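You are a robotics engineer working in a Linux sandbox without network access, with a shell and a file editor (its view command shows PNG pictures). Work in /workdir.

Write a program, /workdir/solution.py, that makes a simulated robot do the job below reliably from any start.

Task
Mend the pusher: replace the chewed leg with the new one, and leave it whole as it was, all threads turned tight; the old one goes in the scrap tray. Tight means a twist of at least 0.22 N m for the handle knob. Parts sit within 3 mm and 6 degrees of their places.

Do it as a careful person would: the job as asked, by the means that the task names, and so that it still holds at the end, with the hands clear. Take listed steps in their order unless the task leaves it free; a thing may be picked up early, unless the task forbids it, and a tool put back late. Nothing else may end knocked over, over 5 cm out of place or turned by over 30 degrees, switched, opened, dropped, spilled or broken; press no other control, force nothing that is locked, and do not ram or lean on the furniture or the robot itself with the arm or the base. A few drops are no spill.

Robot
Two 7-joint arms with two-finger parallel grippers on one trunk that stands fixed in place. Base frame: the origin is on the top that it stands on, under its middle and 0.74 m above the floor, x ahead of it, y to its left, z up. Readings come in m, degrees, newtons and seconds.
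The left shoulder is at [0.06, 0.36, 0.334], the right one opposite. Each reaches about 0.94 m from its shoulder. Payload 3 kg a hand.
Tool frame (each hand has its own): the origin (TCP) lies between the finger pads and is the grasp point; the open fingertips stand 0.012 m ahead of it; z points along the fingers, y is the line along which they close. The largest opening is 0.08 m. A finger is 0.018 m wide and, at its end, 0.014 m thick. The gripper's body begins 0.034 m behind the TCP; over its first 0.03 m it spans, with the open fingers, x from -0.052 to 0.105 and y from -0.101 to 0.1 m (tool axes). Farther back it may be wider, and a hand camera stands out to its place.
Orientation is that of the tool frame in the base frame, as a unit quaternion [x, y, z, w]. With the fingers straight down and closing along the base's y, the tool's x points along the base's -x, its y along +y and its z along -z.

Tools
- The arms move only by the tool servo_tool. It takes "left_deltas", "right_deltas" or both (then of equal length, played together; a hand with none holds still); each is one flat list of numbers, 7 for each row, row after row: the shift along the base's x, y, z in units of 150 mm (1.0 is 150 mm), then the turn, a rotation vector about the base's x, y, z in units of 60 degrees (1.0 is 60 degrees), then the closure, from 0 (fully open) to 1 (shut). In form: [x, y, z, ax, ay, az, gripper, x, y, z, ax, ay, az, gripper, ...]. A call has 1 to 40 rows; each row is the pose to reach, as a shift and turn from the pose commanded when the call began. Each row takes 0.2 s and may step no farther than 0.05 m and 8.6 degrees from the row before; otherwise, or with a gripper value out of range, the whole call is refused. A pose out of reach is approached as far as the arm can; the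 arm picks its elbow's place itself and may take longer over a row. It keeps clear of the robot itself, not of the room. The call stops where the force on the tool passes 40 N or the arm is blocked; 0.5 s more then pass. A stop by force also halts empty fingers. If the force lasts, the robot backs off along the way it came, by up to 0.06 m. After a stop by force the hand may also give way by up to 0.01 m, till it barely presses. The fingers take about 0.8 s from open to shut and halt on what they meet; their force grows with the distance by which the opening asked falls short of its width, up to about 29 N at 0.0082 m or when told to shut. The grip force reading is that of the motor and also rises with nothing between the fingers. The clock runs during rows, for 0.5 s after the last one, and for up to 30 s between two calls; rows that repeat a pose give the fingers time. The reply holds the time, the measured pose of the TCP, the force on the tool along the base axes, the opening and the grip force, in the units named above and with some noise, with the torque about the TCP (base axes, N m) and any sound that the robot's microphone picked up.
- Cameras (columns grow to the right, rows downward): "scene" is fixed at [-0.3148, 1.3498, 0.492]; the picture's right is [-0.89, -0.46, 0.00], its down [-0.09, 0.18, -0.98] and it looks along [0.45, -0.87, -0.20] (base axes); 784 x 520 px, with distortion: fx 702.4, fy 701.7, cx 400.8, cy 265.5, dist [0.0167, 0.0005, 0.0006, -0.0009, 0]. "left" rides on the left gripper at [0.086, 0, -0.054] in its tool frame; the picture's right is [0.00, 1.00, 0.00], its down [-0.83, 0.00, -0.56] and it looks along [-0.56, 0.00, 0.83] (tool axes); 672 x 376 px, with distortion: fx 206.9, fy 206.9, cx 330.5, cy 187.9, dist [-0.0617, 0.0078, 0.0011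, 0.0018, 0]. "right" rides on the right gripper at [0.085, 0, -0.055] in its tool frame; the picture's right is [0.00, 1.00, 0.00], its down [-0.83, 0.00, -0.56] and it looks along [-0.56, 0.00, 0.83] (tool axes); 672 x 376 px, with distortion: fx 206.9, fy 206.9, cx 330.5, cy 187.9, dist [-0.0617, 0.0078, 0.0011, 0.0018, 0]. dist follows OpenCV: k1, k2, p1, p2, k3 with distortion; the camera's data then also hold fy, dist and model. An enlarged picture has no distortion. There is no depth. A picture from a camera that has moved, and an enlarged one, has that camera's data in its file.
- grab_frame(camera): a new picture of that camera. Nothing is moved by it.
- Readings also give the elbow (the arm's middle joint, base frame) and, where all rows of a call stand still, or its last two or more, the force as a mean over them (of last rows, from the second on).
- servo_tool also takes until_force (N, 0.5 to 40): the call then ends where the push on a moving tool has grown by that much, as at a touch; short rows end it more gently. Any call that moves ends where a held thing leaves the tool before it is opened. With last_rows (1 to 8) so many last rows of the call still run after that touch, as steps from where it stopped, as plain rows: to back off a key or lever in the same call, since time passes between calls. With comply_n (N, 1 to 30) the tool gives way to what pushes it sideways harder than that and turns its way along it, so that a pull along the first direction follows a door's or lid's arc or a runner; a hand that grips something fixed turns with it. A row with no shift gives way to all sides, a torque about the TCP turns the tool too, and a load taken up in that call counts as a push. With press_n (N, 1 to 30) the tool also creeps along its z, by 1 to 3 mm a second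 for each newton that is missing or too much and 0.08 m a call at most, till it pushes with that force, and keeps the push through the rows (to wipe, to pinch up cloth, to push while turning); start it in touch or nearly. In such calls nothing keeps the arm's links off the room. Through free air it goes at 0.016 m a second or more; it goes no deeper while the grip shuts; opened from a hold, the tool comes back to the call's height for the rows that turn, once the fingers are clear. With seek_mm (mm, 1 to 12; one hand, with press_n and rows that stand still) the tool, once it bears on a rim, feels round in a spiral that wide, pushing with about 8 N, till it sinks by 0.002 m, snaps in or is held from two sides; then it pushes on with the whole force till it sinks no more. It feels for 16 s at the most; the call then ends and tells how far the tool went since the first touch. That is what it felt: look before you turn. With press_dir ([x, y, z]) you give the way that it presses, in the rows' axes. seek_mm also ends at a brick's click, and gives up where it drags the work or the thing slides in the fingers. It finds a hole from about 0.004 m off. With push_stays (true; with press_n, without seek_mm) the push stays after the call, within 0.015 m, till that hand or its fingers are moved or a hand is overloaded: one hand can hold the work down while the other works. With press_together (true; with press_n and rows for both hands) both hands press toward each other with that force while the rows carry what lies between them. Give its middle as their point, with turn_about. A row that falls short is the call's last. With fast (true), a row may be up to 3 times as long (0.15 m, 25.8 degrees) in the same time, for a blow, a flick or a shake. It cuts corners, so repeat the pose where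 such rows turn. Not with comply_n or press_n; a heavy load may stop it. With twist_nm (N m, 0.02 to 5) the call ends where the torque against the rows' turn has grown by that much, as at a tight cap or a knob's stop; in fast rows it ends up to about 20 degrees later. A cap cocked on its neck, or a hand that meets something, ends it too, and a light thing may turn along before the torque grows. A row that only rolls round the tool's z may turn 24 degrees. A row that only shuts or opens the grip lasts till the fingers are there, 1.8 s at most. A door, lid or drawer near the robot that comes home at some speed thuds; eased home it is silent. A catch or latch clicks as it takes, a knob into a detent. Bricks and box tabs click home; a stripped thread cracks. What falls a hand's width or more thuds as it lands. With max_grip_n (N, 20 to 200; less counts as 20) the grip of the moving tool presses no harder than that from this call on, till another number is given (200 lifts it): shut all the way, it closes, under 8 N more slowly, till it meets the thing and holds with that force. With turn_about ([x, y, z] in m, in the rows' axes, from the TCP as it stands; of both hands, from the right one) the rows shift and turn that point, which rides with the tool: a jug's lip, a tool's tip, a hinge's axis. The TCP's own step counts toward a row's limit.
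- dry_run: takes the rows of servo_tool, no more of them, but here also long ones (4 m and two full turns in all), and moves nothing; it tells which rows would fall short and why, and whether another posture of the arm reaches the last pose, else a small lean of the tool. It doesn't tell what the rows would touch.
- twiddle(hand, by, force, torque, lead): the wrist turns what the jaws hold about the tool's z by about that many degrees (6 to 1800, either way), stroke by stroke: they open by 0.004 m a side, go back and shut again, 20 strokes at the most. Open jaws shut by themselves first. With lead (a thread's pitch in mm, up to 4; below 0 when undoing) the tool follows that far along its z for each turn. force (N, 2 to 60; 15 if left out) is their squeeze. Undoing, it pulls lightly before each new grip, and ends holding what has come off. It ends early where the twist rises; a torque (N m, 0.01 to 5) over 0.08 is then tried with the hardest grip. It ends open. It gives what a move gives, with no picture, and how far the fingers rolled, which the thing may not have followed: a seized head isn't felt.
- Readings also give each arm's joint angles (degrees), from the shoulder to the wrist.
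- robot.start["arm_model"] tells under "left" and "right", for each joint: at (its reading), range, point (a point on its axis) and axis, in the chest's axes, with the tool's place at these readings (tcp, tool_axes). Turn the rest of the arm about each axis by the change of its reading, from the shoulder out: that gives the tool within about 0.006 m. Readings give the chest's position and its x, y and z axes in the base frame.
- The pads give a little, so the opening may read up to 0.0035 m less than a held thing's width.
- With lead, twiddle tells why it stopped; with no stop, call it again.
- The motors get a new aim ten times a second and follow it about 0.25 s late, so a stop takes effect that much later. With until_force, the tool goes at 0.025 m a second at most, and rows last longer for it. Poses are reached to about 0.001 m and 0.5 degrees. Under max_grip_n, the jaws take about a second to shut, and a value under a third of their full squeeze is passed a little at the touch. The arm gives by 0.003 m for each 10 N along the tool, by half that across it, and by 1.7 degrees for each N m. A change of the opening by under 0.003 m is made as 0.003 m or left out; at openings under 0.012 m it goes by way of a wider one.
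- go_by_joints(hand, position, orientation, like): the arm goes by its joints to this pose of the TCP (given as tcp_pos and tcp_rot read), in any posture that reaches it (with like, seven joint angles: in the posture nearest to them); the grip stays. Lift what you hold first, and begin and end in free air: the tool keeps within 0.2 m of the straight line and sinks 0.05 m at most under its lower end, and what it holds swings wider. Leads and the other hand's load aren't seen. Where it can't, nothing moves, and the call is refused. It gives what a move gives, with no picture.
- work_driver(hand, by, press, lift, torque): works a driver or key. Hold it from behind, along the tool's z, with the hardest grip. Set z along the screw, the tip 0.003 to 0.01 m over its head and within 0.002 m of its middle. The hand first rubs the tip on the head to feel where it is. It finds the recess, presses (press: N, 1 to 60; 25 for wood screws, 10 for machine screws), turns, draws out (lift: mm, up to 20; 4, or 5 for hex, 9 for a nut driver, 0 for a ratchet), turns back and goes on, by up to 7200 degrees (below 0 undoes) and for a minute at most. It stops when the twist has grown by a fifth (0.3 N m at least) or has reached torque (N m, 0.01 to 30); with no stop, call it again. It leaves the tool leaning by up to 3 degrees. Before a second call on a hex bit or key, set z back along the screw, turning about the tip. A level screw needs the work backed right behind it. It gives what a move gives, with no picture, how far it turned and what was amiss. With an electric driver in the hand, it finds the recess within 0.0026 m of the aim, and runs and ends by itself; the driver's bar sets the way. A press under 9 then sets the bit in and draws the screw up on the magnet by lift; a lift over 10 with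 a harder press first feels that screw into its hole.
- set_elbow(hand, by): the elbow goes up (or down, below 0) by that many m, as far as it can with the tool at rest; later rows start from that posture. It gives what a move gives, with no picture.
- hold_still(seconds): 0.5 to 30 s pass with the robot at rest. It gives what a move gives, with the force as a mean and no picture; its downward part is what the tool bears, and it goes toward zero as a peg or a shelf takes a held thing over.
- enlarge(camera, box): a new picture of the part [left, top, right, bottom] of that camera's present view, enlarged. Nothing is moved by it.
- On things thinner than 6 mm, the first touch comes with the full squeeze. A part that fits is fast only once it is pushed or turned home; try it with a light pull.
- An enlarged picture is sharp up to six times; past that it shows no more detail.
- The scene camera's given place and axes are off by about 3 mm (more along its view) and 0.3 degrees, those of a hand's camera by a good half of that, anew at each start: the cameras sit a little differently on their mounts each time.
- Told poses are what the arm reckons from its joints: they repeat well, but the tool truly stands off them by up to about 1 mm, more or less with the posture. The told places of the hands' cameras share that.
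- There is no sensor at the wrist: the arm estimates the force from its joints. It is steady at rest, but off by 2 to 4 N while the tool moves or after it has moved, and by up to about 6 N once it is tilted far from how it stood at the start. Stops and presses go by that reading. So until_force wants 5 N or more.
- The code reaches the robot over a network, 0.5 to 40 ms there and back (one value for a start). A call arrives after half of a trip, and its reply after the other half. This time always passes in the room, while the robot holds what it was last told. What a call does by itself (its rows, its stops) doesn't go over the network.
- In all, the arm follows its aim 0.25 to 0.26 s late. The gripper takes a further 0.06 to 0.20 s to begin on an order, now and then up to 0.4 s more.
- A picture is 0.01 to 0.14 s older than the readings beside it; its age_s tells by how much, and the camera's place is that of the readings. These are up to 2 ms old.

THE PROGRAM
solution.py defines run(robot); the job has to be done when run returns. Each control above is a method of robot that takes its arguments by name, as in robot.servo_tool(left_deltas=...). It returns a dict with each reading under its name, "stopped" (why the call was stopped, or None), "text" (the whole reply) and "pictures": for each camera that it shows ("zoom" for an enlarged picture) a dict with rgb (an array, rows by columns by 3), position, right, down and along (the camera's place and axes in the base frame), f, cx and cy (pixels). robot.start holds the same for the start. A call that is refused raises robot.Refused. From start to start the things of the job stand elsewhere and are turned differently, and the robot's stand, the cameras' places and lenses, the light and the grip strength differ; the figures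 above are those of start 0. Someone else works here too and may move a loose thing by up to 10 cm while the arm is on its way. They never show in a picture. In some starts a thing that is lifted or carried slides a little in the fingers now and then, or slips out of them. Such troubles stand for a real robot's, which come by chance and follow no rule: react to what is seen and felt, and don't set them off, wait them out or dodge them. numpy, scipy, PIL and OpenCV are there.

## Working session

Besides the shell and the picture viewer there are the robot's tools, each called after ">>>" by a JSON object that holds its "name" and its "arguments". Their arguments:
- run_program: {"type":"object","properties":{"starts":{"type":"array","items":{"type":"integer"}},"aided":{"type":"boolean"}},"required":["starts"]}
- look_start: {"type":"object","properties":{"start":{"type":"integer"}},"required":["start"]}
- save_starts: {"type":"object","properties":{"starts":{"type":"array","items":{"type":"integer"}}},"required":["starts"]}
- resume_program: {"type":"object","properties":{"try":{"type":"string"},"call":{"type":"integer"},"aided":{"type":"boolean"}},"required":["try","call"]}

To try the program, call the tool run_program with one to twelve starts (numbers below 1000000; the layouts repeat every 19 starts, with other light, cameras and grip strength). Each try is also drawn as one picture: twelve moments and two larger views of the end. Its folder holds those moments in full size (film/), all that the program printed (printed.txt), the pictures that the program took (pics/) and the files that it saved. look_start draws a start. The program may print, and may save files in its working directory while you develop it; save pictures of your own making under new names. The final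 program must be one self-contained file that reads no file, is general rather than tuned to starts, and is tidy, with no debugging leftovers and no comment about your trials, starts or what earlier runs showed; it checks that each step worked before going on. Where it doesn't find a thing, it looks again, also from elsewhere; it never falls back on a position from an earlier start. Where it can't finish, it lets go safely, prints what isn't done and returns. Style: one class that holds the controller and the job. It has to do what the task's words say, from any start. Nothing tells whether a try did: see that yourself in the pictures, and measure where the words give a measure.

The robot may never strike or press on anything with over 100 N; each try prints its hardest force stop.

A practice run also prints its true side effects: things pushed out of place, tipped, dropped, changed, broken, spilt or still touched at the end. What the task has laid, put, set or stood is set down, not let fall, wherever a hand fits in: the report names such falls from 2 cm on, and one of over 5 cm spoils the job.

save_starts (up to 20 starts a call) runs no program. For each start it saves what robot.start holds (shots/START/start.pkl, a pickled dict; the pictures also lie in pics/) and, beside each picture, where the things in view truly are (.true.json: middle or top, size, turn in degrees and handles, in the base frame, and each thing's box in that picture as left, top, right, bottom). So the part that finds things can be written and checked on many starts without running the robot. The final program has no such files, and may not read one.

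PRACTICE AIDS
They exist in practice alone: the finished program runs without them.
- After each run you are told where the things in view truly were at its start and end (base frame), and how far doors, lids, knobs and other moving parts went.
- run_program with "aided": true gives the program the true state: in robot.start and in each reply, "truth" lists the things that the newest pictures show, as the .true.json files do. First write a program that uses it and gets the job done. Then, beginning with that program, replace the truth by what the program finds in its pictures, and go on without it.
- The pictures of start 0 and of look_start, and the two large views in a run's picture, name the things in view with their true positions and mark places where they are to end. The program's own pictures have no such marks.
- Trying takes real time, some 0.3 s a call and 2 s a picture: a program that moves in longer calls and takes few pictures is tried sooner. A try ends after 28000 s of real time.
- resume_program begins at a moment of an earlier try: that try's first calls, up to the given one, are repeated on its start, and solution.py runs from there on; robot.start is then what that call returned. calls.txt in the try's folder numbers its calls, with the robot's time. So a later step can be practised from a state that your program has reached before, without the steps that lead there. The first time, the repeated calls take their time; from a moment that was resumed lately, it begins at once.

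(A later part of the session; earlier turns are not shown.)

View /workdir/tmp/s.png

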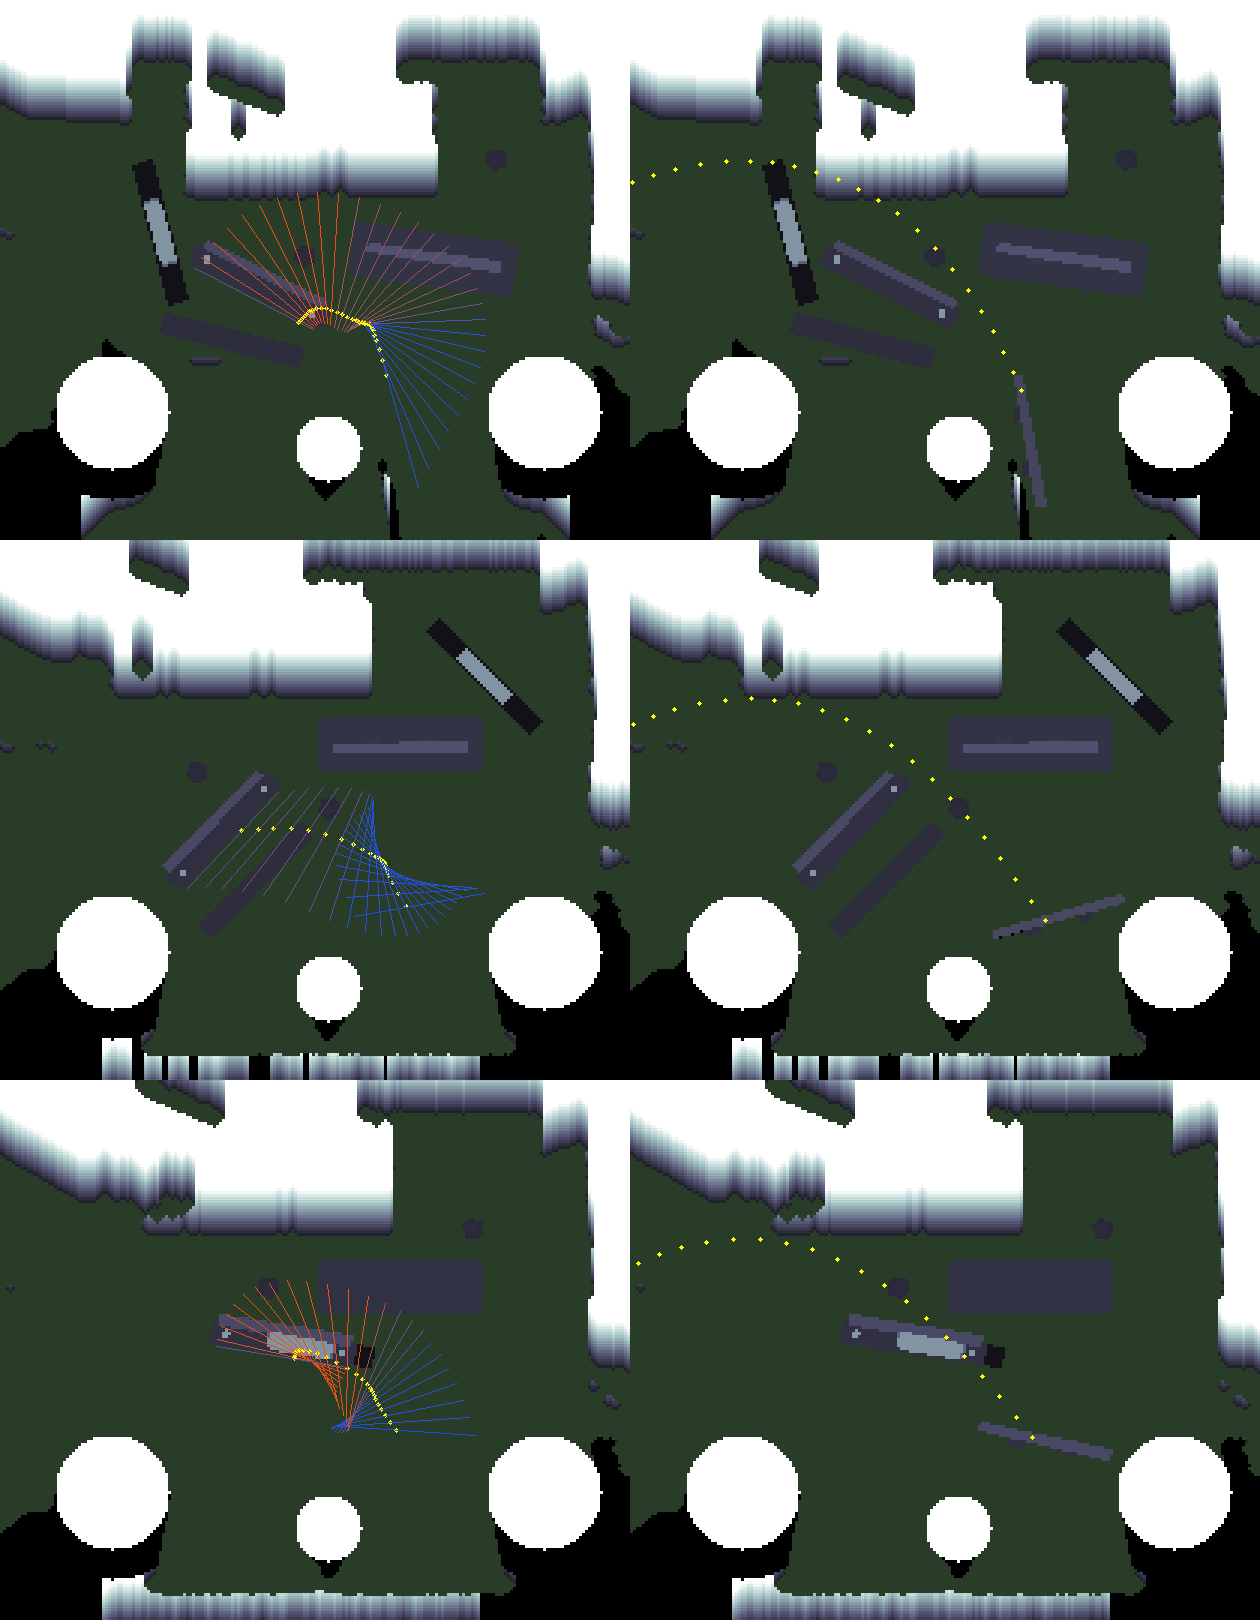

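```bash
cd /workdir && wc -l src/*.py solution.py && cat src/a_geom.py
```

```text
   168 src/a_geom.py
   180 src/b_vision.py
   927 src/c_job.py
    85 src/dev.py
  1360 solution.py
  2720 total
"""Mend the pusher: swap its chewed leg for the new one and screw it together again."""

from contextlib import suppress
from types import SimpleNamespace

import cv2
import numpy as np
from scipy import ndimage
from scipy.spatial import ConvexHull
from scipy.spatial.transform import Rotation

HANDS = ("left", "right")
SIDE = {"left": 1, "right": -1}
DOWN = np.diag([1.0, -1.0, -1.0, 1.0])  # turns an upright frame into a tool with its fingers down

# Colours, as bounds on log(red / green), log(green / blue), log(red) and the first less the
# second, each against the table's; and how gently a colour's likeness fades at its bounds.
TABLE, ORANGE, LIGHT_WOOD, DARK_WOOD, BLACK, RED, GREY, BRASS = range(8)
COLOURS = np.array([
    [(-0.09, -0.12, -1.3, -9.00), (0.12, 0.16, 9.0, 0.07)],
    [(0.33, 0.22, -1.4, -9.00), (0.80, 9.00, 9.0, 9.00)],
    [(0.13, -0.06, -1.1, 0.00), (0.42, 0.36, 9.0, 9.00)],
    [(0.01, -0.22, -1.7, 0.07), (0.45, 0.22, 9.0, 9.00)],
    [(-9.00, -9.00, -9.0, -9.00), (0.08, 0.02, -0.6, 9.00)],
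    [(0.42, -9.00, -9.0, -9.00), (9.00, 0.08, 9.0, 9.00)],
    [(-9.00, -9.00, -0.9, -9.00), (0.02, -0.10, 9.0, 9.00)],
    [(-0.14, 0.05, -0.9, -9.00), (0.25, 9.00, 9.0, 9.00)]], np.float32)
FADE = np.array([0.06, 0.1, 0.3, 0.06], np.float32)


def frame(x=0.0, y=0.0, z=0.0, yaw=0.0):
    """The 4 x 4 pose at (x, y, z), turned by yaw degrees about the vertical; or an array of them."""
    x, y, z, yaw = np.broadcast_arrays(x, y, z, np.radians(yaw))
    pose = np.zeros(x.shape + (4, 4)) + np.eye(4)
    pose[..., :3, 3] = np.stack([x, y, z], axis=-1)
    pose[..., 0, 0] = pose[..., 1, 1] = np.cos(yaw)
    pose[..., 1, 0], pose[..., 0, 1] = np.sin(yaw), -np.sin(yaw)
    return pose


def nudge(step):
    """The pose that shifts by step[:3] and turns by the rotation vector step[3:]."""
    pose = np.eye(4)
    pose[:3, :3] = Rotation.from_rotvec(step[3:]).as_matrix()
    pose[:3, 3] = step[:3]
    return pose


def offset(origin, pose):
    """The step that leads from origin to pose, in the axes of origin."""
    between = np.linalg.inv(origin) @ pose
    return np.r_[between[:3, 3], Rotation.from_matrix(between[:3, :3]).as_rotvec()]


def carry(pose, points):
    return points @ pose[:3, :3].T + pose[:3, 3]


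def heading(pose):
    return np.degrees(np.arctan2(pose[..., 1, 0], pose[..., 0, 0]))


def wrap(angle, low=-180.0):
    return (angle - low) % 360 + low


def solid(corners, colour):
    """A convex piece, from its corners in mm: its face planes, and spots along its edges."""
    corners = np.array(corners, float) / 1000
    hull = ConvexHull(corners)
    spots, ways = [], []
    for face, neighbours in enumerate(hull.neighbors):
        for other in neighbours:
            if other > face and hull.equations[face, :3] @ hull.equations[other, :3] < 0.99999:
                a, b = corners[np.intersect1d(hull.simplices[face], hull.simplices[other])]
                length = np.linalg.norm(b - a)
                count = int(np.ceil(length / (0.004 if length > 0.05 else 0.0025)))
                spots += [a + (b - a) * (i + 0.5) / count for i in range(count)]
                ways += [(b - a) / length] * count
    return SimpleNamespace(corners=corners, planes=np.unique(hull.equations.round(7), axis=0),
                           spots=np.array(spots), ways=np.array(ways), colour=colour)


def prism(outline, bottom, top, colour):
    return solid([(x, y, z) for x, y in outline for z in (bottom, top)], colour)


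def block(xs, ys, zs, colour):
    return prism([(x, y) for x in xs for y in ys], *zs, colour)


def circle(x, y, radius, sides=12):
    radius *= 2 / (1 + np.cos(np.pi / sides))
    return [(x + radius * np.cos(a), y + radius * np.sin(a))
            for a in np.arange(sides) * 2 * np.pi / sides]


def finger_shape(gap):
    """The hand in its tool frame, a little oversize, with the fingers this far apart."""
    inner = 500 * gap - 2
    fingers = [solid([(x, side * (inner + y), z) for x in (-12, 12)
                      for y, z in ((0, 14), (18, 14), (18, -8), (0, -8))]
                     + [(x, side * (inner + y), -36) for x in (-14, 14) for y in (8, 34)], GREY)
               for side in (-1, 1)]
    return fingers + [block((-40, 24), (-105, 105), (-50, -31), GREY)]


# Each part stands on z = 0 of its own frame, with x along its length. Sizes are in mm.
LEG = ([block((-110, 110), (-6.5, 6.5), (2, 43), ORANGE),
        block((-105, 105), (-4, 4), (0, 2), BLACK)]
       + [prism([(x - 8, 6.4), (x + 8, 6.4), (x + 11, 16.3), (x - 11, 16.3)], 8, 28.1, ORANGE)
          for x in (-45, 45)])
SOLE = ([block((-120, 120), (-16, 16), (0, 28), TABLE)]
        + [solid([(*xy, z) for radius, z in ((3.8, 46), (3.8, 76), (2.8, 77))
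                  for xy in circle(x, 0, radius)], GREY) for x in (-98, 98)])
RISER = [block((-119.8, 119.8), (-15, 15), (0, 26), DARK_WOOD)]
HANDLE = [block((-119.8, 119.8), (-15, 15), (0, 10), LIGHT_WOOD)] + [
    solid([(x, y, z) for x, z in outline for y in (-10.5, 10.5)], LIGHT_WOOD) for outline in (
        [(-50.5, 54), (-46, 68), (-34, 75.5), (34, 75.5), (46, 68), (50.5, 54)],
        [(-54, 9), (-50.5, 55), (-35, 55), (-38, 9)],
        [(54, 9), (50.5, 55), (35, 55), (38, 9)],
        [(-50, 9), (-50, 21), (50, 21), (50, 9)])]
KNOB = [prism(circle(0, 0, 10.3), 0, 12, BLACK), prism(circle(0, 0, 6.1), 24.5, 25, BRASS)] + [
    prism([(r * np.cos(np.radians(lobe + a)), r * np.sin(np.radians(lobe + a)))
           for r, a in ((0, 0), (13.7, -36), (17, -8), (17.4, 0), (17, 8), (13.7, 36))],
          11, 24.3, BLACK) for lobe in range(0, 360, 72)]
TRAY = [prism([(sx * x, sy * y) for x, y in ((135, 36), (133, 40.5), (128.5, 42.5))
               for sx in (-1, 1) for sy in (-1, 1)], 0, 30, RED)]

SHAPES = {"sole": SOLE, "good leg": LEG, "old leg": LEG, "new leg": LEG, "riser": RISER,
          "handle": HANDLE, "first knob": KNOB, "second knob": KNOB, "tray": TRAY}
# Where each part belongs, in the frame of the sole.
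SEATS = {"sole": frame(), "good leg": frame(y=0.0225, yaw=180), "old leg": frame(y=-0.0225),
         "new leg": frame(y=-0.0225), "riser": frame(z=0.028), "handle": frame(z=0.054),
         "first knob": frame(x=-0.098, z=0.064), "second knob": frame(x=0.098, z=0.064)}


def cast(scene, origins, rays):
    """For each ray: how far off it first meets a (shape, pose) of the scene, and what colour."""
    depth, colour = np.full(len(rays), np.inf), np.full(len(rays), TABLE)
    for shape, pose in scene:
        start, way = carry(np.linalg.inv(pose), origins), rays @ pose[:3, :3]
        for piece in shape:
            rate = way @ piece.planes[:, :3].T + 1e-12
            reach = -(start @ piece.planes[:, :3].T + piece.planes[:, 3]) / rate
            enter = np.where(rate < 0, reach, -np.inf).max(axis=1)
            leave = np.where(rate > 0, reach, np.inf).min(axis=1)
            first = (0 < enter) & (enter < leave) & (enter < depth)
            depth[first], colour[first] = enter[first], piece.colour
    return depth, colour


def project(view, points):
    """The pixels of points in a view; what lies behind or far beside it lands off the picture."""
    seen = (points - view.camera[:3, 3]) @ view.camera[:3, :3]
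    x, y = np.moveaxis(seen[..., :2] / np.maximum(seen[..., 2:], 1e-4), -1, 0).clip(-2.5, 2.5)
    k1, k2, p1, p2, k3 = view.distortion
    r = x * x + y * y
    gain = 1 + r * (k1 + r * (k2 + r * k3))
    bent = np.stack([x * gain + 2 * p1 * x * y + p2 * (r + 2 * x * x),
                     y * gain + 2 * p2 * x * y + p1 * (r + 2 * y * y)], axis=-1)
    return bent * view.focus + view.centre


def sample(image, pixels):
    """The image's values at a 2-d array of pixels; zero off the picture."""
    return cv2.remap(image, pixels.astype(np.float32), None, cv2.INTER_LINEAR)
```

```bash
cd /workdir && cat src/b_vision.py
```

```text
def log_colour(rgb):
    red, green, blue = np.moveaxis(np.log(rgb + 8), -1, 0)
    return np.stack([red - green, green - blue, red, red - 2 * green + blue], axis=-1)


def likeness(view, rgb, colour):
    """How well, from 0 to 1, colours out of a view match a material."""
    shade = log_colour(rgb) - view.table
    inside = np.minimum(shade - COLOURS[colour, 0], COLOURS[colour, 1] - shade)
    return np.clip(0.5 + inside / FADE, 0, 1).min(axis=-1)


def make_view(picture, tool, gap, mount):
    """A hand camera's picture with its corrected pose, the table's colour and the hand masked."""
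    camera = np.eye(4)
    camera[:3] = np.transpose([picture[key] for key in ("right", "down", "along", "position")])
    rgb = cv2.GaussianBlur(picture["rgb"].astype(np.float32), (0, 0), 0.6)
    shade = log_colour(rgb[::2, ::2]).reshape(-1, 4)
    table = np.array([0.19, 0.28, 5.0, -0.09])
    for spread in ((0.13, 0.14, 0.8, 0.12), (0.05, 0.07, 0.8, 0.06)):
        near = (abs(shade - table) < spread).all(axis=1)
        table = np.median(shade[near], axis=0) if near.any() else table
    view = SimpleNamespace(camera=camera @ mount, rgb=rgb, table=table,
                           distortion=picture.get("dist", np.zeros(5)),
                           focus=np.array([picture["f"], picture.get("fy", picture["f"])]),
                           centre=np.array([picture["cx"], picture["cy"]]),
                           clear=np.ones(rgb.shape[:2], np.float32))
    return masked(view, [(finger_shape(gap), tool)])


def masked(view, scene, margin=0):
    """The view without what the scene covers in it, and so many pixels around that."""
    clear = np.ones_like(view.clear)
    for shape, pose in scene:
        for piece in shape:
            outline = project(view, carry(pose, np.vstack([piece.corners, piece.spots])))
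            cv2.fillConvexPoly(clear, cv2.convexHull(outline.round().astype(np.int32)), 0)
    clear = view.clear * cv2.erode(clear, np.ones((2 * margin + 1,) * 2))
    return SimpleNamespace(**{**vars(view), "clear": clear})


def evidence(views, points, colour):
    """For each view and each point of a grid: its likeness to a material, and if it is seen."""
    pixels = [project(view, points) for view in views]
    return (np.array([likeness(view, sample(view.rgb, at), colour)
                      for view, at in zip(views, pixels)]),
            np.array([sample(view.clear, at) > 0.99 for view, at in zip(views, pixels)]))


def top_view(scene, xs, ys):
    """The height and the colour of a scene seen from straight above, indexed [x, y]."""
    above = np.stack(np.meshgrid(xs, ys, [1.0], indexing="ij"), axis=-1).reshape(-1, 3)
    depth, colour = cast(scene, above, np.tile([0.0, 0.0, -1.0], (len(above), 1)))
    return np.maximum(1 - depth, 0).reshape(len(xs), -1), colour.reshape(len(xs), -1)


def search(views, scene, low, high, yaws, count):
    """The likeliest places of a scene on the table between two corners, by its top faces."""
    cell = 0.003
    span = cell * np.arange(-52, 53)
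    height, colour = top_view(scene, span, span)
    level = np.round(height / 0.012)
    xs, ys = (np.arange(a - 0.15, b + 0.15, cell) for a, b in zip(low, high))
    layers = []
    for tint, step in sorted(set(zip(colour[height > 0], level[height > 0]))):
        face = (colour == tint) & (level == step)
        if tint != TABLE and face.sum() > 30:
            rim = ndimage.binary_dilation(face, iterations=4) & (colour != tint)
            grid = np.stack(np.meshgrid(xs, ys, [height[face].mean()], indexing="ij"), axis=-1)
            match, seen = evidence(views, grid[:, :, 0], tint)
            agreed = ((match * seen).sum(axis=0) / np.maximum(seen.sum(axis=0), 1)) ** 2
            layers.append((np.float32(face / face.sum() - rim / rim.sum()), np.float32(agreed)))
    scores = np.zeros((len(yaws), len(xs), len(ys)), np.float32)
    for score, yaw in zip(scores, yaws):
        turn = cv2.getRotationMatrix2D((52, 52), yaw, 1)
        for stencil, match in layers:
            score += cv2.filter2D(match, -1, cv2.warpAffine(stencil, turn, stencil.shape))
    scores = scores[:, 50:-50, 50:-50]
    places = []
    for _ in range(count):
        k, i, j = np.unravel_index(scores.argmax(), scores.shape)
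        places.append(frame(xs[50 + i], ys[50 + j], 0, yaws[k]))
        scores[:, max(i - 6, 0):i + 7, max(j - 6, 0):j + 7] = -1
    return places


def model_edges(view, moving, others):
    """Spots on the moving shapes' edges where the view should show a change of colour."""
    pieces = [(piece, pose) for shape, pose in moving for piece in shape]
    spots = np.vstack([carry(pose, piece.spots) for piece, pose in pieces])
    ways = np.vstack([piece.ways @ pose[:3, :3].T for piece, pose in pieces])
    own = np.concatenate([np.full(len(piece.spots), piece.colour) for piece, _ in pieces])
    eye = view.camera[:3, 3]
    rays = spots - eye
    across = np.cross(rays, ways)
    distance = np.linalg.norm(rays, axis=1)
    keep = ((sample(view.clear, project(view, spots)[None])[0] > 0.99)
            & (np.linalg.norm(across, axis=1) > 0.3 * distance))
    keep[keep] = cast(moving + others, eye, rays[keep])[0] > 1 - 0.0007 / distance[keep]
    spots, ways, own, rays, across = (a[keep] for a in (spots, ways, own, rays, across))
    across *= (distance[keep] / view.focus[0] / np.linalg.norm(across, axis=1))[:, None]
    far_a, a, b, far_b = (cast(moving + others, eye, rays + side * across)[1]
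                          for side in (-1.8, -0.4, 0.4, 1.8))
    keep = (a != b) & (a == far_a) & (b == far_b) & ((a == own) | (b == own))
    return spots[keep], ways[keep], across[keep], a[keep], b[keep]


def measure_edges(view, moving, others, reach):
    """Seek each model edge in the picture, up to reach pixels across it.

    Gives the spots, the pixels that each moves across its edge per metre, the pixels by which
    the picture's edge lies off, and how clear that edge is, from 0 to 1.
    """
    spots, ways, across, before, after = model_edges(view, moving, others)
    if not len(spots):
        return np.zeros((0, 3)), np.zeros((0, 3)), np.zeros(0), np.zeros(0)
    pixels = project(view, spots)
    slope = np.stack([(project(view, spots + 1e-5 * axis) - pixels) / 1e-5
                      for axis in np.eye(3)], axis=-1)
    normal = np.einsum("nij,nj->ni", slope, ways)[:, ::-1] * [1, -1]
    normal /= np.linalg.norm(normal, axis=1, keepdims=True)
    normal *= np.sign(np.einsum("ni,nij,nj->n", normal, slope, across))[:, None]
    steps = np.arange(-reach - 3, reach + 3.1, 0.5)
    line = pixels[:, None] + steps[:, None] * normal[:, None]
    rgb = sample(view.rgb, line)
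    lean = likeness(view, rgb, after[:, None]) - likeness(view, rgb, before[:, None])
    jump = ndimage.correlate1d(lean, np.array([-1, -1, -1, -1, 0, 1, 1, 1, 1]) / 8, axis=1)
    change = np.linalg.norm(ndimage.correlate1d(np.log(rgb + 8), [-1, 0, 0, 0, 1], axis=1), axis=2)
    hidden = ndimage.minimum_filter1d(sample(view.clear, line), 7, axis=1) < 0.99
    merit = (jump + 0.5 * np.minimum(change, 0.5) - 0.2 * abs(steps) / reach - 9 * hidden)[:, 6:-6]
    rows, best = np.arange(len(spots))[:, None], merit.argmax(axis=1) + 6
    around = rgb[rows, best[:, None] + np.arange(-4, 5)]
    contrast = around[:, -1] - around[:, 0]
    share = (np.einsum("nkc,nc->nk", around - around[:, :1], contrast)
             / ((contrast ** 2).sum(axis=1, keepdims=True) + 1e-3))
    miss = steps[best] + 2.25 - 0.5 * share.clip(0, 1).sum(axis=1)
    strength = np.clip(2.5 * jump[rows[:, 0], best], 0, 1)
    shown = ~hidden[:, len(steps) // 2]
    pull = np.einsum("ni,nij->nj", normal, slope)
    return spots[shown], pull[shown], miss[shown], strength[shown]


def motion_rows(spots, pull, pose):
    """How the spots move across their edges for a step in the axes of pose."""
    return np.hstack([pull @ pose[:3, :3], np.cross(spots - pose[:3, 3], pull) @ pose[:3, :3]])


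def fit(views, scene, others, pose, slack, reaches, mount_slack=(1e-9,) * 6):
    """Move a scene from pose, as far as the slack of each axis allows, onto its pictured edges.

    Gives the pose, the share of edges found in the worst seen direction, and the correction
    of the camera's mount.
    """
    spread = np.r_[slack, mount_slack]
    step = np.zeros(12)
    for reach in reaches:
        here, mount = pose @ nudge(step[:6]), nudge(step[6:])
        moving = [(shape, here @ seat) for shape, seat in scene]
        rows, misses, strengths = [], [], []
        for view in views:
            view = SimpleNamespace(**{**vars(view), "camera": view.camera @ mount})
            spots, pull, miss, strength = measure_edges(view, moving, others, reach)
            rows.append(np.hstack([motion_rows(spots, pull, here),
                                   -motion_rows(spots, pull, view.camera)]) * spread)
            misses.append(miss)
            strengths.append(strength)
        rows, miss, strength = np.vstack(rows), np.concatenate(misses), np.concatenate(strengths)
        change = np.zeros(12)
        for scale in np.geomspace(reach, max(0.5, reach / 6), 6):
            weight = 0.5 * strength / (1 + ((miss - rows @ change) / scale) ** 2)
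            change = np.linalg.solve((rows.T * weight) @ rows + np.eye(12),
                                     (rows.T * weight) @ miss - step / spread)
        step += change * spread
    found = (strength > 0.5) & (abs(miss - rows @ change) < 1.2)
    telling = (rows[:, :2] / spread[:2]) ** 2
    telling /= telling.sum(axis=1, keepdims=True) + 1e-9
    support = ((found @ telling ** 2) / ((telling ** 2).sum(axis=0) + 1)).min()
    return pose @ nudge(step[:6]), support, nudge(step[6:])
```

```bash
cd /workdir && sed -n 1,480p src/c_job.py
```

```text
KNOBS = ("first knob", "second knob")
BARS = ("riser", "handle")
# How each thing is taken: the TCP's height over its foot and offsets along it, its width between
# the pads, the jaws' opening, and the height over its seat from which it is put in.
GRIPS = {
    "sole": SimpleNamespace(z=0.12, offsets=(0.0,), width=0.022, opening=0.05, entry=0.0),
    "handle": SimpleNamespace(z=0.066, offsets=(0.027,), width=0.022, opening=0.05, entry=0.03),
    "riser": SimpleNamespace(z=0.029, offsets=(0.034,), width=0.03, opening=0.05, entry=0.056),
    **dict.fromkeys(("old leg", "new leg"), SimpleNamespace(
        z=0.0435, offsets=(0.022, 0.045, 0.065), width=0.013, opening=0.031, entry=0.035)),
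    **dict.fromkeys(KNOBS, SimpleNamespace(
        z=0.026, offsets=(0.0,), width=0.033, opening=0.046, entry=0.02))}

# Leeway of a fit along and about a thing's own axes, in m and radians.
STANDING = (0.02, 0.02, 0.0007, 0.002, 0.002, 0.3)
IN_HAND = (0.004, 0.0007, 0.002, 0.005, 0.03, 0.005)
KNOB_IN_HAND = (0.003, 0.003, 0.001, 0.005, 0.005, 0.5)
SEATED = (0.002, 0.002, 0.004, 0.002, 0.02, 0.02)
KNOB_SEATED = (0.0005, 0.0005, 0.005, 0.002, 0.002, 0.5)
MOUNT = (0.0015, 0.0015, 0.0015, 0.003, 0.003, 0.003)
SURE, LIKELY = 0.5, 0.33  # shares of a thing's edges that a picture has to bear out

PITCH = 0.00125
THREAD = 2150  # degrees from a knob's seat to the end of its thread
SWING = 54  # degrees that the hand can turn each way before its body meets the handle
TURNING_HEIGHT = 0.0225  # of the TCP over a knob's foot: the pads cover its whole head
TIGHT = 0.45  # N m, with the margin that the press and the coarse torque reading call for

CELL = 0.005
MAP_X, MAP_Y = np.arange(-0.2, 0.85, CELL), np.arange(-0.8, 0.8, CELL)
GRID = np.stack(np.meshgrid(MAP_X, MAP_Y, [0.0], indexing="ij"), axis=-1)[:, :, 0]
# The underside of a hand with its fingers down, from the TCP.
UNDERSIDE = np.array(
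    [(x, y, -0.034) for x in (-0.025, 0, 0.025) for y in np.linspace(-0.1, 0.1, 11)]
    + [(x, y, -0.045) for x in (-0.052, 0.05, 0.075, 0.105) for y in (-0.018, 0.018)]
    + [(0, y, 0.012) for y in np.linspace(-0.036, 0.036, 7)])


def grip_on(name, yaw, along):
    """The tool's pose in the frame of a thing that it takes."""
    return frame(yaw=yaw) @ frame(x=along, z=GRIPS[name].z) @ DOWN


def upright(pose):
    return frame(*pose[:2, 3], 0, heading(pose))


def raised(pose, height):
    return frame(z=height) @ pose


def helix(pose, degrees, step, pitch):
    """Poses that turn a downward tool counterclockwise from above, rising by pitch each turn."""
    turns = np.linspace(0, degrees, int(np.ceil(abs(degrees) / step)) + 1)[1:]
    return [pose @ frame(z=-pitch * turn / 360, yaw=-turn) for turn in turns]


def heights_under(heights, poses, points):
    """By how much a height map stands above the points, at each of the poses."""
    world = points @ np.swapaxes(poses[:, :3, :3], 1, 2) + poses[:, None, :3, 3]
    i = np.clip(np.round((world[..., 0] - MAP_X[0]) / CELL), 0, len(MAP_X) - 1).astype(int)
    j = np.clip(np.round((world[..., 1] - MAP_Y[0]) / CELL), 0, len(MAP_Y) - 1).astype(int)
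    return heights[i, j] - world[..., 2]


def widened(heights, margin):
    size = 2 * round(margin / CELL) + 1
    return cv2.dilate(heights, cv2.getStructuringElement(cv2.MORPH_ELLIPSE, (size, size)))


def crowding(heights, poses, points):
    """A cost for each pose: 10 or more where the points would touch, less where they come near."""
    cost = np.zeros(len(poses))
    for margin, weight in ((0.005, 10), (0.015, 1.5), (0.03, 0.3)):
        hits = heights_under(widened(heights, margin), poses, points) > 0.003
        cost += weight * (hits.any(axis=1) + 3 * hits.mean(axis=1))
    return cost


def cheapest_path(first, last, cost):
    """Close-set (x, y, angle) from first to last, bowed so that cost(paths) comes out least."""
    def paths(bows, count):
        share = np.linspace(0, 1, count)[:, None]
        return first + share * (last - first) + np.sin(np.pi * share * (1, 2, 3)) @ bows

    noise = np.random.default_rng(0).standard_normal((7, 150, 3, 3))
    elite, spread = np.zeros((1, 3, 3)), np.outer((1, 0.5, 0.3), (0.13, 0.13, 40))
    for draw in noise * np.linspace(0.2, 1.4, 150)[:, None, None]:
        trials = np.concatenate([elite, elite.mean(axis=0) + spread * draw])
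        elite = trials[np.argsort(cost(paths(trials, 40)))[:12]]
        spread = 0.3 * spread + elite.std(axis=0)
    return paths(elite[0], 120)


class PusherMender:
    """Takes the pusher apart, swaps its leg and puts it together again, one hand at a time."""

    def __init__(self, robot):
        self.robot = robot
        self.state = robot.start
        self.base = {h: np.array(robot.start["arm_model"][h]["point"][0][:2]) for h in HANDS}
        self.aim = {hand: self.tool(hand) for hand in HANDS}
        self.opening = dict.fromkeys(HANDS, 0.08)
        self.mount = dict.fromkeys(HANDS, np.eye(4))
        self.parked = set()
        self.hand = "left"
        # Each known thing rests on a holder (None for the table, a hand, or the sole) at a pose.
        self.holder, self.local = {}, {}
        self.taken = np.eye(4)  # the load's pose in the tool frame when the fingers closed
        self.unwound = dict.fromkeys(KNOBS, 0.0)  # degrees from the seat
        self.lost = set()
        self.bare = np.zeros(GRID.shape[:2], bool)
        self.clutter = np.zeros(GRID.shape[:2], np.float32)

    # ---- What is where

    def tool(self, hand):
        pose = frame(*self.state[hand + "_tcp_pos"])
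        pose[:3, :3] = Rotation.from_quat(self.state[hand + "_tcp_rot"]).as_matrix()
        return pose

    def reading(self, name):
        return self.state[f"{self.hand}_{name}"]

    def pose(self, name):
        if name is None:
            return np.eye(4)
        if name in HANDS:
            return self.tool(name)
        return self.pose(self.holder[name]) @ self.local[name]

    def put(self, name, holder, pose):
        self.holder[name], self.local[name] = holder, np.linalg.inv(self.pose(holder)) @ pose

    def held(self):
        return next((name for name in self.holder if self.holder[name] == self.hand), None)

    def root(self, name):
        return "sole" if self.holder[name] == "sole" else name

    def group(self, name):
        return [name] + [part for part in self.holder if self.holder[part] == name]

    def model(self, name):
        """A thing and what rides on it, as (shape, pose) in its own frame."""
        return [(SHAPES[part], np.eye(4) if part == name else self.local[part])
                for part in self.group(name)]

    def scene(self, without=()):
        return [(SHAPES[name], self.pose(name)) for name in self.holder if name not in without]

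    def footprint(self, name):
        """Points all over the underside of a thing, in its own frame."""
        points = []
        for shape, pose in self.model(name):
            for piece in shape:
                corners = carry(pose, piece.corners)
                xs, ys = (np.linspace(a, b, int((b - a) / 0.016) + 2)
                          for a, b in zip(corners.min(axis=0)[:2], corners.max(axis=0)))
                points += [(x, y, 0) for x in xs for y in ys]
        points = np.array(points)
        outermost = points[np.argsort(-np.linalg.norm(points * (0.1, 1, 0), axis=1))]
        return outermost[np.unique(np.round(outermost / 0.012), axis=0, return_index=True)[1]]

    def heights(self, without=(), robot=True):
        """A height map of all that stands on the table."""
        heights = self.clutter.copy()
        for shape, pose in self.scene([*without, *(self.group(self.held()) if self.held() else ())]):
            for piece in shape:
                corners = carry(pose, piece.corners)
                cells = np.round((corners[:, 1::-1] - (MAP_Y[0], MAP_X[0])) / CELL).astype(np.int32)
                heights = np.maximum(heights, cv2.fillConvexPoly(
                    np.zeros_like(heights), cv2.convexHull(cells), corners[:, 2].max()))
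        return np.where(robot & self.robot_cells(0), np.float32(0.6), heights)

    def robot_cells(self, margin):
        """The map's cells under the arms' feet and the post between them."""
        discs = [(self.base[hand], 0.095) for hand in HANDS] + [((0, 0), 0.055)]
        return np.any([np.linalg.norm(GRID[..., :2] - centre, axis=-1) < radius + margin
                       for centre, radius in discs], axis=0)

    # ---- Moving

    def bearing(self, hand, xy):
        away = self.base[hand] - xy
        return np.degrees(np.arctan2(away[..., 1], away[..., 0]))

    def wrist(self, hand, poses):
        """The last joint's angle at tool poses with the fingers down."""
        return wrap(SIDE[hand] * (heading(poses) - self.bearing(hand, poses[..., :2, 3])), -225)

    def with_wrist(self, hand, x, y, z, wrist):
        bearing = self.bearing(hand, np.stack([x, y], axis=-1))
        return frame(x, y, z, bearing + SIDE[hand] * wrist) @ DOWN

    def strain(self, hand, poses):
        """A cost for each tool pose: 10 or more where the arm is at or past its limits."""
        reach, other, post = (np.linalg.norm(poses[:, :2, 3] - centre, axis=1)
                              for centre in (self.base[hand], self.base[HANDS[hand == "left"]], 0))
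        return (np.interp(reach, (0, 0.265, 0.28, 0.3, 0.34, 0.38, 0.42, 0.68, 0.75, 0.79, 1.2),
                          (99, 30, 9, 4, 2.5, 0.8, 0, 0.3, 2, 30, 99))
                + np.interp(other, (0, 0.17, 0.21, 0.25, 0.3), (99, 30, 4, 1, 0))
                + np.interp(post, (0, 0.1, 0.125, 0.17, 0.22), (99, 30, 3, 0.7, 0))
                + np.interp(poses[:, 0, 3], (-0.3, 0, 0.07), (99, 10, 0))
                + np.interp(self.wrist(hand, poses), (-208, -198, -175, 75, 105, 117),
                            (30, 1.5, 0, 0, 1.5, 30)))

    def rows_along(self, path, start, goal, step):
        """Poses along a path, a servo row apart, whose lean goes over from start's to goal's."""
        moves = np.diff(path, axis=0)
        cost = np.maximum(np.linalg.norm(moves[:, :3], axis=1) / step, abs(moves[:, 3]) / 7.8)
        leans = [offset(frame(yaw=heading(end)) @ DOWN, end) * [0, 0, 0, 1, 1, 1]
                 for end in (start, goal)]
        cost = np.r_[0, np.cumsum(cost + 1e-6)]
        count = int(np.ceil(cost[-1] + np.degrees(np.linalg.norm(leans[1] - leans[0])) / 3))
        return [frame(*(np.interp(share * cost[-1], cost, axis) for axis in path.T)) @ DOWN
                @ nudge(leans[0] + share * (leans[1] - leans[0]))
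                for share in np.arange(1, count + 1) / count]

    def straight(self, start, goal, step=0.04):
        turn = wrap(heading(goal) - heading(start))
        path = np.array([[*start[:3, 3], heading(start)], [*goal[:3, 3], heading(start) + turn]])
        return self.rows_along(path, start, goal, step)

    def route(self, start, goal, load=None, grip=None):
        """Poses from start to goal, round or over what is in the way; a load is carried low."""
        hand, points, floor = self.hand, UNDERSIDE, min(0.16, max(start[2, 3], goal[2, 3]))
        if load:
            points = np.vstack([points, carry(np.linalg.inv(grip), self.footprint(load))])
            floor = points[:, 2].max()
        heights = self.heights(self.group(load) if load else (), robot=False)
        wide, robot = widened(heights, 0.02), np.float32(self.robot_cells(0.01))

        def lay_out(paths):
            poses = self.with_wrist(hand, *paths[..., :2].reshape(-1, 2).T, 0, paths[..., 2].ravel())
            yaw = np.unwrap(heading(poses).reshape(paths.shape[:-1]), period=360)
            steps = np.hypot(np.linalg.norm(np.diff(paths[..., :2], axis=-2), axis=-1),
                             0.002 * np.diff(yaw))
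            return poses, yaw, steps

        def cost(paths):
            poses, yaw, steps = lay_out(paths)
            climb = np.maximum(heights_under(wide, poses, points).max(axis=1) - floor, 0)
            bumps = (heights_under(robot, poses, points) > 0.5).sum(axis=1)
            rate = 1 + self.strain(hand, poses) + (40 if load else 5) * climb + 4 * bumps
            rate = rate.reshape(yaw.shape)
            return ((rate[:, 1:] + rate[:, :-1]) * steps).sum(axis=1) + 99 * (
                abs(paths[..., 2] + 45).max(axis=1) > 170)

        path = cheapest_path(*(np.r_[end[:2, 3], self.wrist(hand, end)] for end in (start, goal)), cost)
        poses, yaw, steps = lay_out(path)
        way = np.r_[0, np.cumsum(steps)]
        need = np.where(np.minimum(way, way[-1] - way) < 0.03,
                        *(heights_under(level, poses, points).max(axis=1) + margin
                          for level, margin in ((widened(heights, 0.005), 0.008), (wide, 0.016))))
        need = np.maximum(need, floor)
        need[[0, -1]] = np.maximum(need[[0, -1]], (start[2, 3], goal[2, 3]))
        z = (need - (1.2 if load else 0.6) * abs(way[:, None] - way)).max(axis=1)
        path = np.vstack([[*start[:3, 3], yaw[0]], np.column_stack([path[:, :2], z, yaw]),
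                          [*goal[:3, 3], yaw[-1]]])
        return self.rows_along(path, start, goal, 0.03 if load else 0.045)

    def deltas(self, poses, openings):
        aim, rows, turn = self.aim[self.hand], [], np.zeros(3)
        for pose, opening in zip(poses, openings):
            short = Rotation.from_matrix(pose[:3, :3] @ aim[:3, :3].T).as_rotvec(degrees=True)
            long = short * (1 - 360 / max(np.linalg.norm(short), 1e-9))
            turn = min((short, long), key=lambda way: np.linalg.norm(way - turn) - 1e-3 * (way is short))
            rows += [*(pose[:3, 3] - aim[:3, 3]) / 0.15, *turn / 60, 1 - opening / 0.08]
        return {self.hand + "_deltas": [float(value) for value in rows]}

    def reachable(self, poses):
        poses = poses[::-int(np.ceil(len(poses) / 40))][::-1]
        try:
            reply = self.robot.dry_run(**self.deltas(poses, [0.05] * len(poses)))
        except self.robot.Refused:
            return False
        return "fall short" not in reply["text"]

    def servo(self, poses, openings=None, **options):
        """Run the working hand through poses. True if a stop asked for in options ended that."""
        hand, load = self.hand, self.held()
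        openings = openings or [self.opening[hand]] * len(poses)
        self.parked.discard(hand)
        for first in range(0, len(poses), 40):
            rows = slice(first, first + 40)
            self.state = self.robot.servo_tool(**self.deltas(poses[rows], openings[rows]), **options)
            self.opening[hand] = openings[rows][-1]
            aim, tool = poses[rows][-1], self.tool(hand)
            error = offset(aim, tool)
            astray = np.linalg.norm(error[:3]) > 0.004 or np.linalg.norm(error[3:]) > 0.05
            known = not (astray or self.state["stopped"] or "press_n" in options)
            self.aim[hand] = aim @ nudge(0.25 * error) if known else tool
            if load and self.reading("finger_gap") < GRIPS[load].width - 0.0055:
                self.put(load, None, frame(*tool[:2, 3], 0, heading(self.pose(load))))
                raise RuntimeError(f"the {load} slipped out of the fingers")
            if options and self.state["stopped"]:
                return True
            if not known and not options:
                raise RuntimeError(f"the {hand} hand was stopped: {self.state['stopped']}")
        return False

    def move(self, goal, step=0.04, **options):
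        return self.servo(self.straight(self.aim[self.hand], goal, step), **options)

    def travel(self, goal):
        load = self.held()
        poses = self.route(self.aim[self.hand], goal, load, load and np.linalg.inv(self.local[load]))
        if not self.reachable(poses):
            raise RuntimeError(f"the {self.hand} hand has no way to {goal[:3, 3].round(2)}")
        self.servo(poses)

    def set_jaws(self, opening):
        self.servo([self.aim[self.hand]], [opening])

    def use(self, hand):
        """Make this the working hand, with the other one out of its way."""
        self.hand = HANDS[hand == "left"]
        self.park()
        self.hand = hand

    def park(self):
        if self.hand not in self.parked:
            x, y = self.base[self.hand] + (0.22, SIDE[self.hand] * 0.43)
            self.rise(0.2)
            self.travel(self.with_wrist(self.hand, x, y, 0.4, -45))
            self.parked.add(self.hand)

    def rise(self, height):
        aim = self.aim[self.hand]
        if aim[2, 3] < height:
            self.move(raised(aim, height - aim[2, 3]))

    def untwist(self):
        """With the tool at rest in free air, bring a strayed elbow back into line with it."""
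        hand, aim, joints = self.hand, self.aim[self.hand], self.reading("joint angles")
        if abs(joints[2]) > 25:
            like = [-SIDE[hand] * wrap(self.bearing(hand, aim[:2, 3]) + 180),
                    joints[1] * np.cos(np.radians(joints[2])), 0, joints[3], 0,
                    joints[5] * np.cos(np.radians(joints[4])), self.wrist(hand, aim)]
            with suppress(self.robot.Refused):
                self.state = self.robot.go_by_joints(
                    hand=hand, position=aim[:3, 3].tolist(), like=[float(angle) for angle in like],
                    orientation=Rotation.from_matrix(aim[:3, :3]).as_quat().tolist())
                self.aim[hand] = self.tool(hand)

    # ---- Looking

    def look(self):
        picture = self.robot.grab_frame(camera=self.hand)["pictures"][self.hand]
        return make_view(picture, self.tool(self.hand), self.reading("finger_gap"),
                         self.mount[self.hand])

    def best_fit(self, views, name, guesses, slack, reaches):
        """Fit a thing from each guess; gives the best pose and how well it is borne out."""
        scene, others = self.model(name), self.scene(self.group(name))
        return max((fit(views, scene, others, guess, slack, reaches)[:2] for guess in guesses),
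                   key=lambda result: result[1])

    def variants(self, name, pose):
        """The turns of a pose that only a close fit can tell apart."""
        if name in KNOBS:
            return [pose @ frame(yaw=yaw) for yaw in (0, 24, -24)]
        return [pose, pose @ frame(yaw=180)] if name in ("old leg", "new leg") else [pose]

    def seek(self, views, name, radius):
        """Search the views for a thing on the table, this far round where it was."""
        last = self.pose(name)
        others = self.scene(self.group(name))
        low = np.maximum(last[:2, 3] - radius, (-0.06, -0.55))
        high = np.minimum(last[:2, 3] + radius, (0.7, 0.5))
        yaws = heading(last) + (np.arange(-36, 36, 18) if name in KNOBS else np.arange(-90, 90, 5))
        places = search([masked(view, others, 1) for view in views], self.model(name),
                        low, high, yaws, 3)
        pose, support = self.best_fit(views, name, [guess for place in places for guess in
                                                    self.variants(name, place)], STANDING, (9, 5, 3, 2))
        if support > LIKELY:
            self.put(name, None, pose)
        return support > LIKELY

    def find(self, name, view):
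        """Bring a standing thing's pose up to date; it is a setback if the thing has moved far."""
        last = upright(self.pose(name))
        pose, support = self.best_fit([view], name, self.variants(name, last), STANDING, (8, 4, 2, 2))
        if support > (SURE if self.shift(name, last, pose) > 0.004 else LIKELY):
            self.put(name, None, pose)
        elif not self.seek([view], name, 0.12):
            self.lost.add(name)
            raise RuntimeError(f"the {name} is out of sight")
        if self.shift(name, last, self.pose(name)) > 0.015:
            raise RuntimeError(f"the {name} is not where it was")

    def shift(self, name, before, after):
        """How far a thing's farthest moved point has gone between two standing poses."""
        step = offset(before, after)
        return np.linalg.norm(step[:2]) + (0 if name in KNOBS else 0.1 * abs(step[5]))

    def hunt(self):
        """Look over the whole workplace for what has got lost."""
        views = self.overview()
        self.lost = {name for name in sorted(self.lost) if not self.seek(views, name, 1.0)}
        if self.lost:
            raise RuntimeError(f"the {min(self.lost)} is nowhere to be seen")

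    def peek(self, name, goal):
        """Look past the load at the thing that it is to go into, from beside its goal."""
        load = self.held()
        above = raised(goal, 0.1 - goal[2, 3]) @ np.linalg.inv(self.taken)
        poses = np.array([above @ frame(0.035, y) for y in (0.06, -0.06)])
        heights = self.heights()
        cost = (self.effort(self.hand, poses, heights)
                + crowding(heights, poses @ self.taken, self.footprint(load)))
        self.travel(poses[cost.argmin()])
        view = self.look()
        self.see_in_hand(load, view)
        self.find(name, view)

    def views_round(self, pose):
        """Three near views from all sides, taken above the nearest spot that the arm has room at."""
        spots = GRID[::2, ::2, :2].reshape(-1, 2)
        cost = (20 * np.linalg.norm(spots - pose[:2, 3], axis=1) + 99 * (spots[:, 0] > 0.42)
                + self.strain(self.hand, self.with_wrist(self.hand, *spots.T, 0, -45)))
        views = []
        for wrist in (-165, -45, 70):
            self.travel(self.with_wrist(self.hand, *spots[cost.argmin()], 0.21, wrist))
            views.append(self.look())
        return views

    def overview(self):
        """High views of the whole workplace by the working hand."""
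        views = []
        self.rise(0.25)
        for y, yaw in ((0.19, 90), (0.19, 0), (-0.17, 0), (-0.17, -90)):
            self.travel(frame(0.38, SIDE[self.hand] * y, 0.36, SIDE[self.hand] * yaw) @ DOWN)
            views.append(self.look())
        return views

    def survey(self):
        """Find the pusher, the tray and the new leg, and map what else is on the table."""
        for self.hand in HANDS:
            self.rise(0.38)
        outer, inner = sorted(HANDS, key=lambda hand: -SIDE[hand] * self.aim[hand][1, 3])
        self.hand = inner
        self.move(frame(0.45, SIDE[inner] * 0.15, 0.38, heading(self.aim[inner])) @ DOWN)
        self.use(inner)
        views = self.overview()
        for name in ("sole", "tray", "new leg"):
            self.put(name, None, frame(0.3))
            if name == "sole":
                for part in SEATS.keys() - {"sole", "new leg"}:
                    self.holder[part], self.local[part] = "sole", SEATS[part]
            if not self.seek(views, name, 1.0):
                self.use(outer if self.hand == inner else inner)
                views = self.overview()
                if not self.seek(views, name, 1.0):
                    raise RuntimeError(f"the {name} is nowhere to be seen")
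        self.map_table(views)

    def map_table(self, views):
        """Mark the bare table, and take all else as a slope that may rise away from the robot."""
        match, seen = evidence([masked(view, self.scene(), 3) for view in views], GRID, TABLE)
        beside = widened(np.float32(top_view(self.scene(), MAP_X, MAP_Y)[0]), 0.05) > 0
        bare = (match * seen > 0.5).any(axis=0) | (beside & ~seen.any(axis=0))
        self.bare = ndimage.binary_opening(ndimage.binary_closing(bare), iterations=2)
        row = np.arange(len(MAP_X))[:, None]
        last_bare = np.maximum.accumulate(np.where(self.bare, row, -1), axis=0)
        slope = np.minimum(0.012 + 1.5 * CELL * (row - last_bare), 0.28)
        self.clutter = np.float32(slope * (~self.bare & (last_bare >= 0) & ~self.robot_cells(0.05)))

    def calibrate(self):
        """Find the hand camera's true seat from three views of the pusher round one spot."""
        views = self.views_round(self.pose("sole"))
        self.find("sole", views[0])
        pose, support, mount = fit(views, self.model("sole"), self.scene(self.group("sole")),
                                   upright(self.pose("sole")), STANDING, (6, 3, 2, 2), MOUNT)
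        if support < SURE:
            raise RuntimeError("the views of the pusher do not agree")
        self.mount[self.hand] = self.mount[self.hand] @ mount
        scars = [self.scars(views, pose @ SEATS[leg]) for leg in ("old leg", "good leg")]
```

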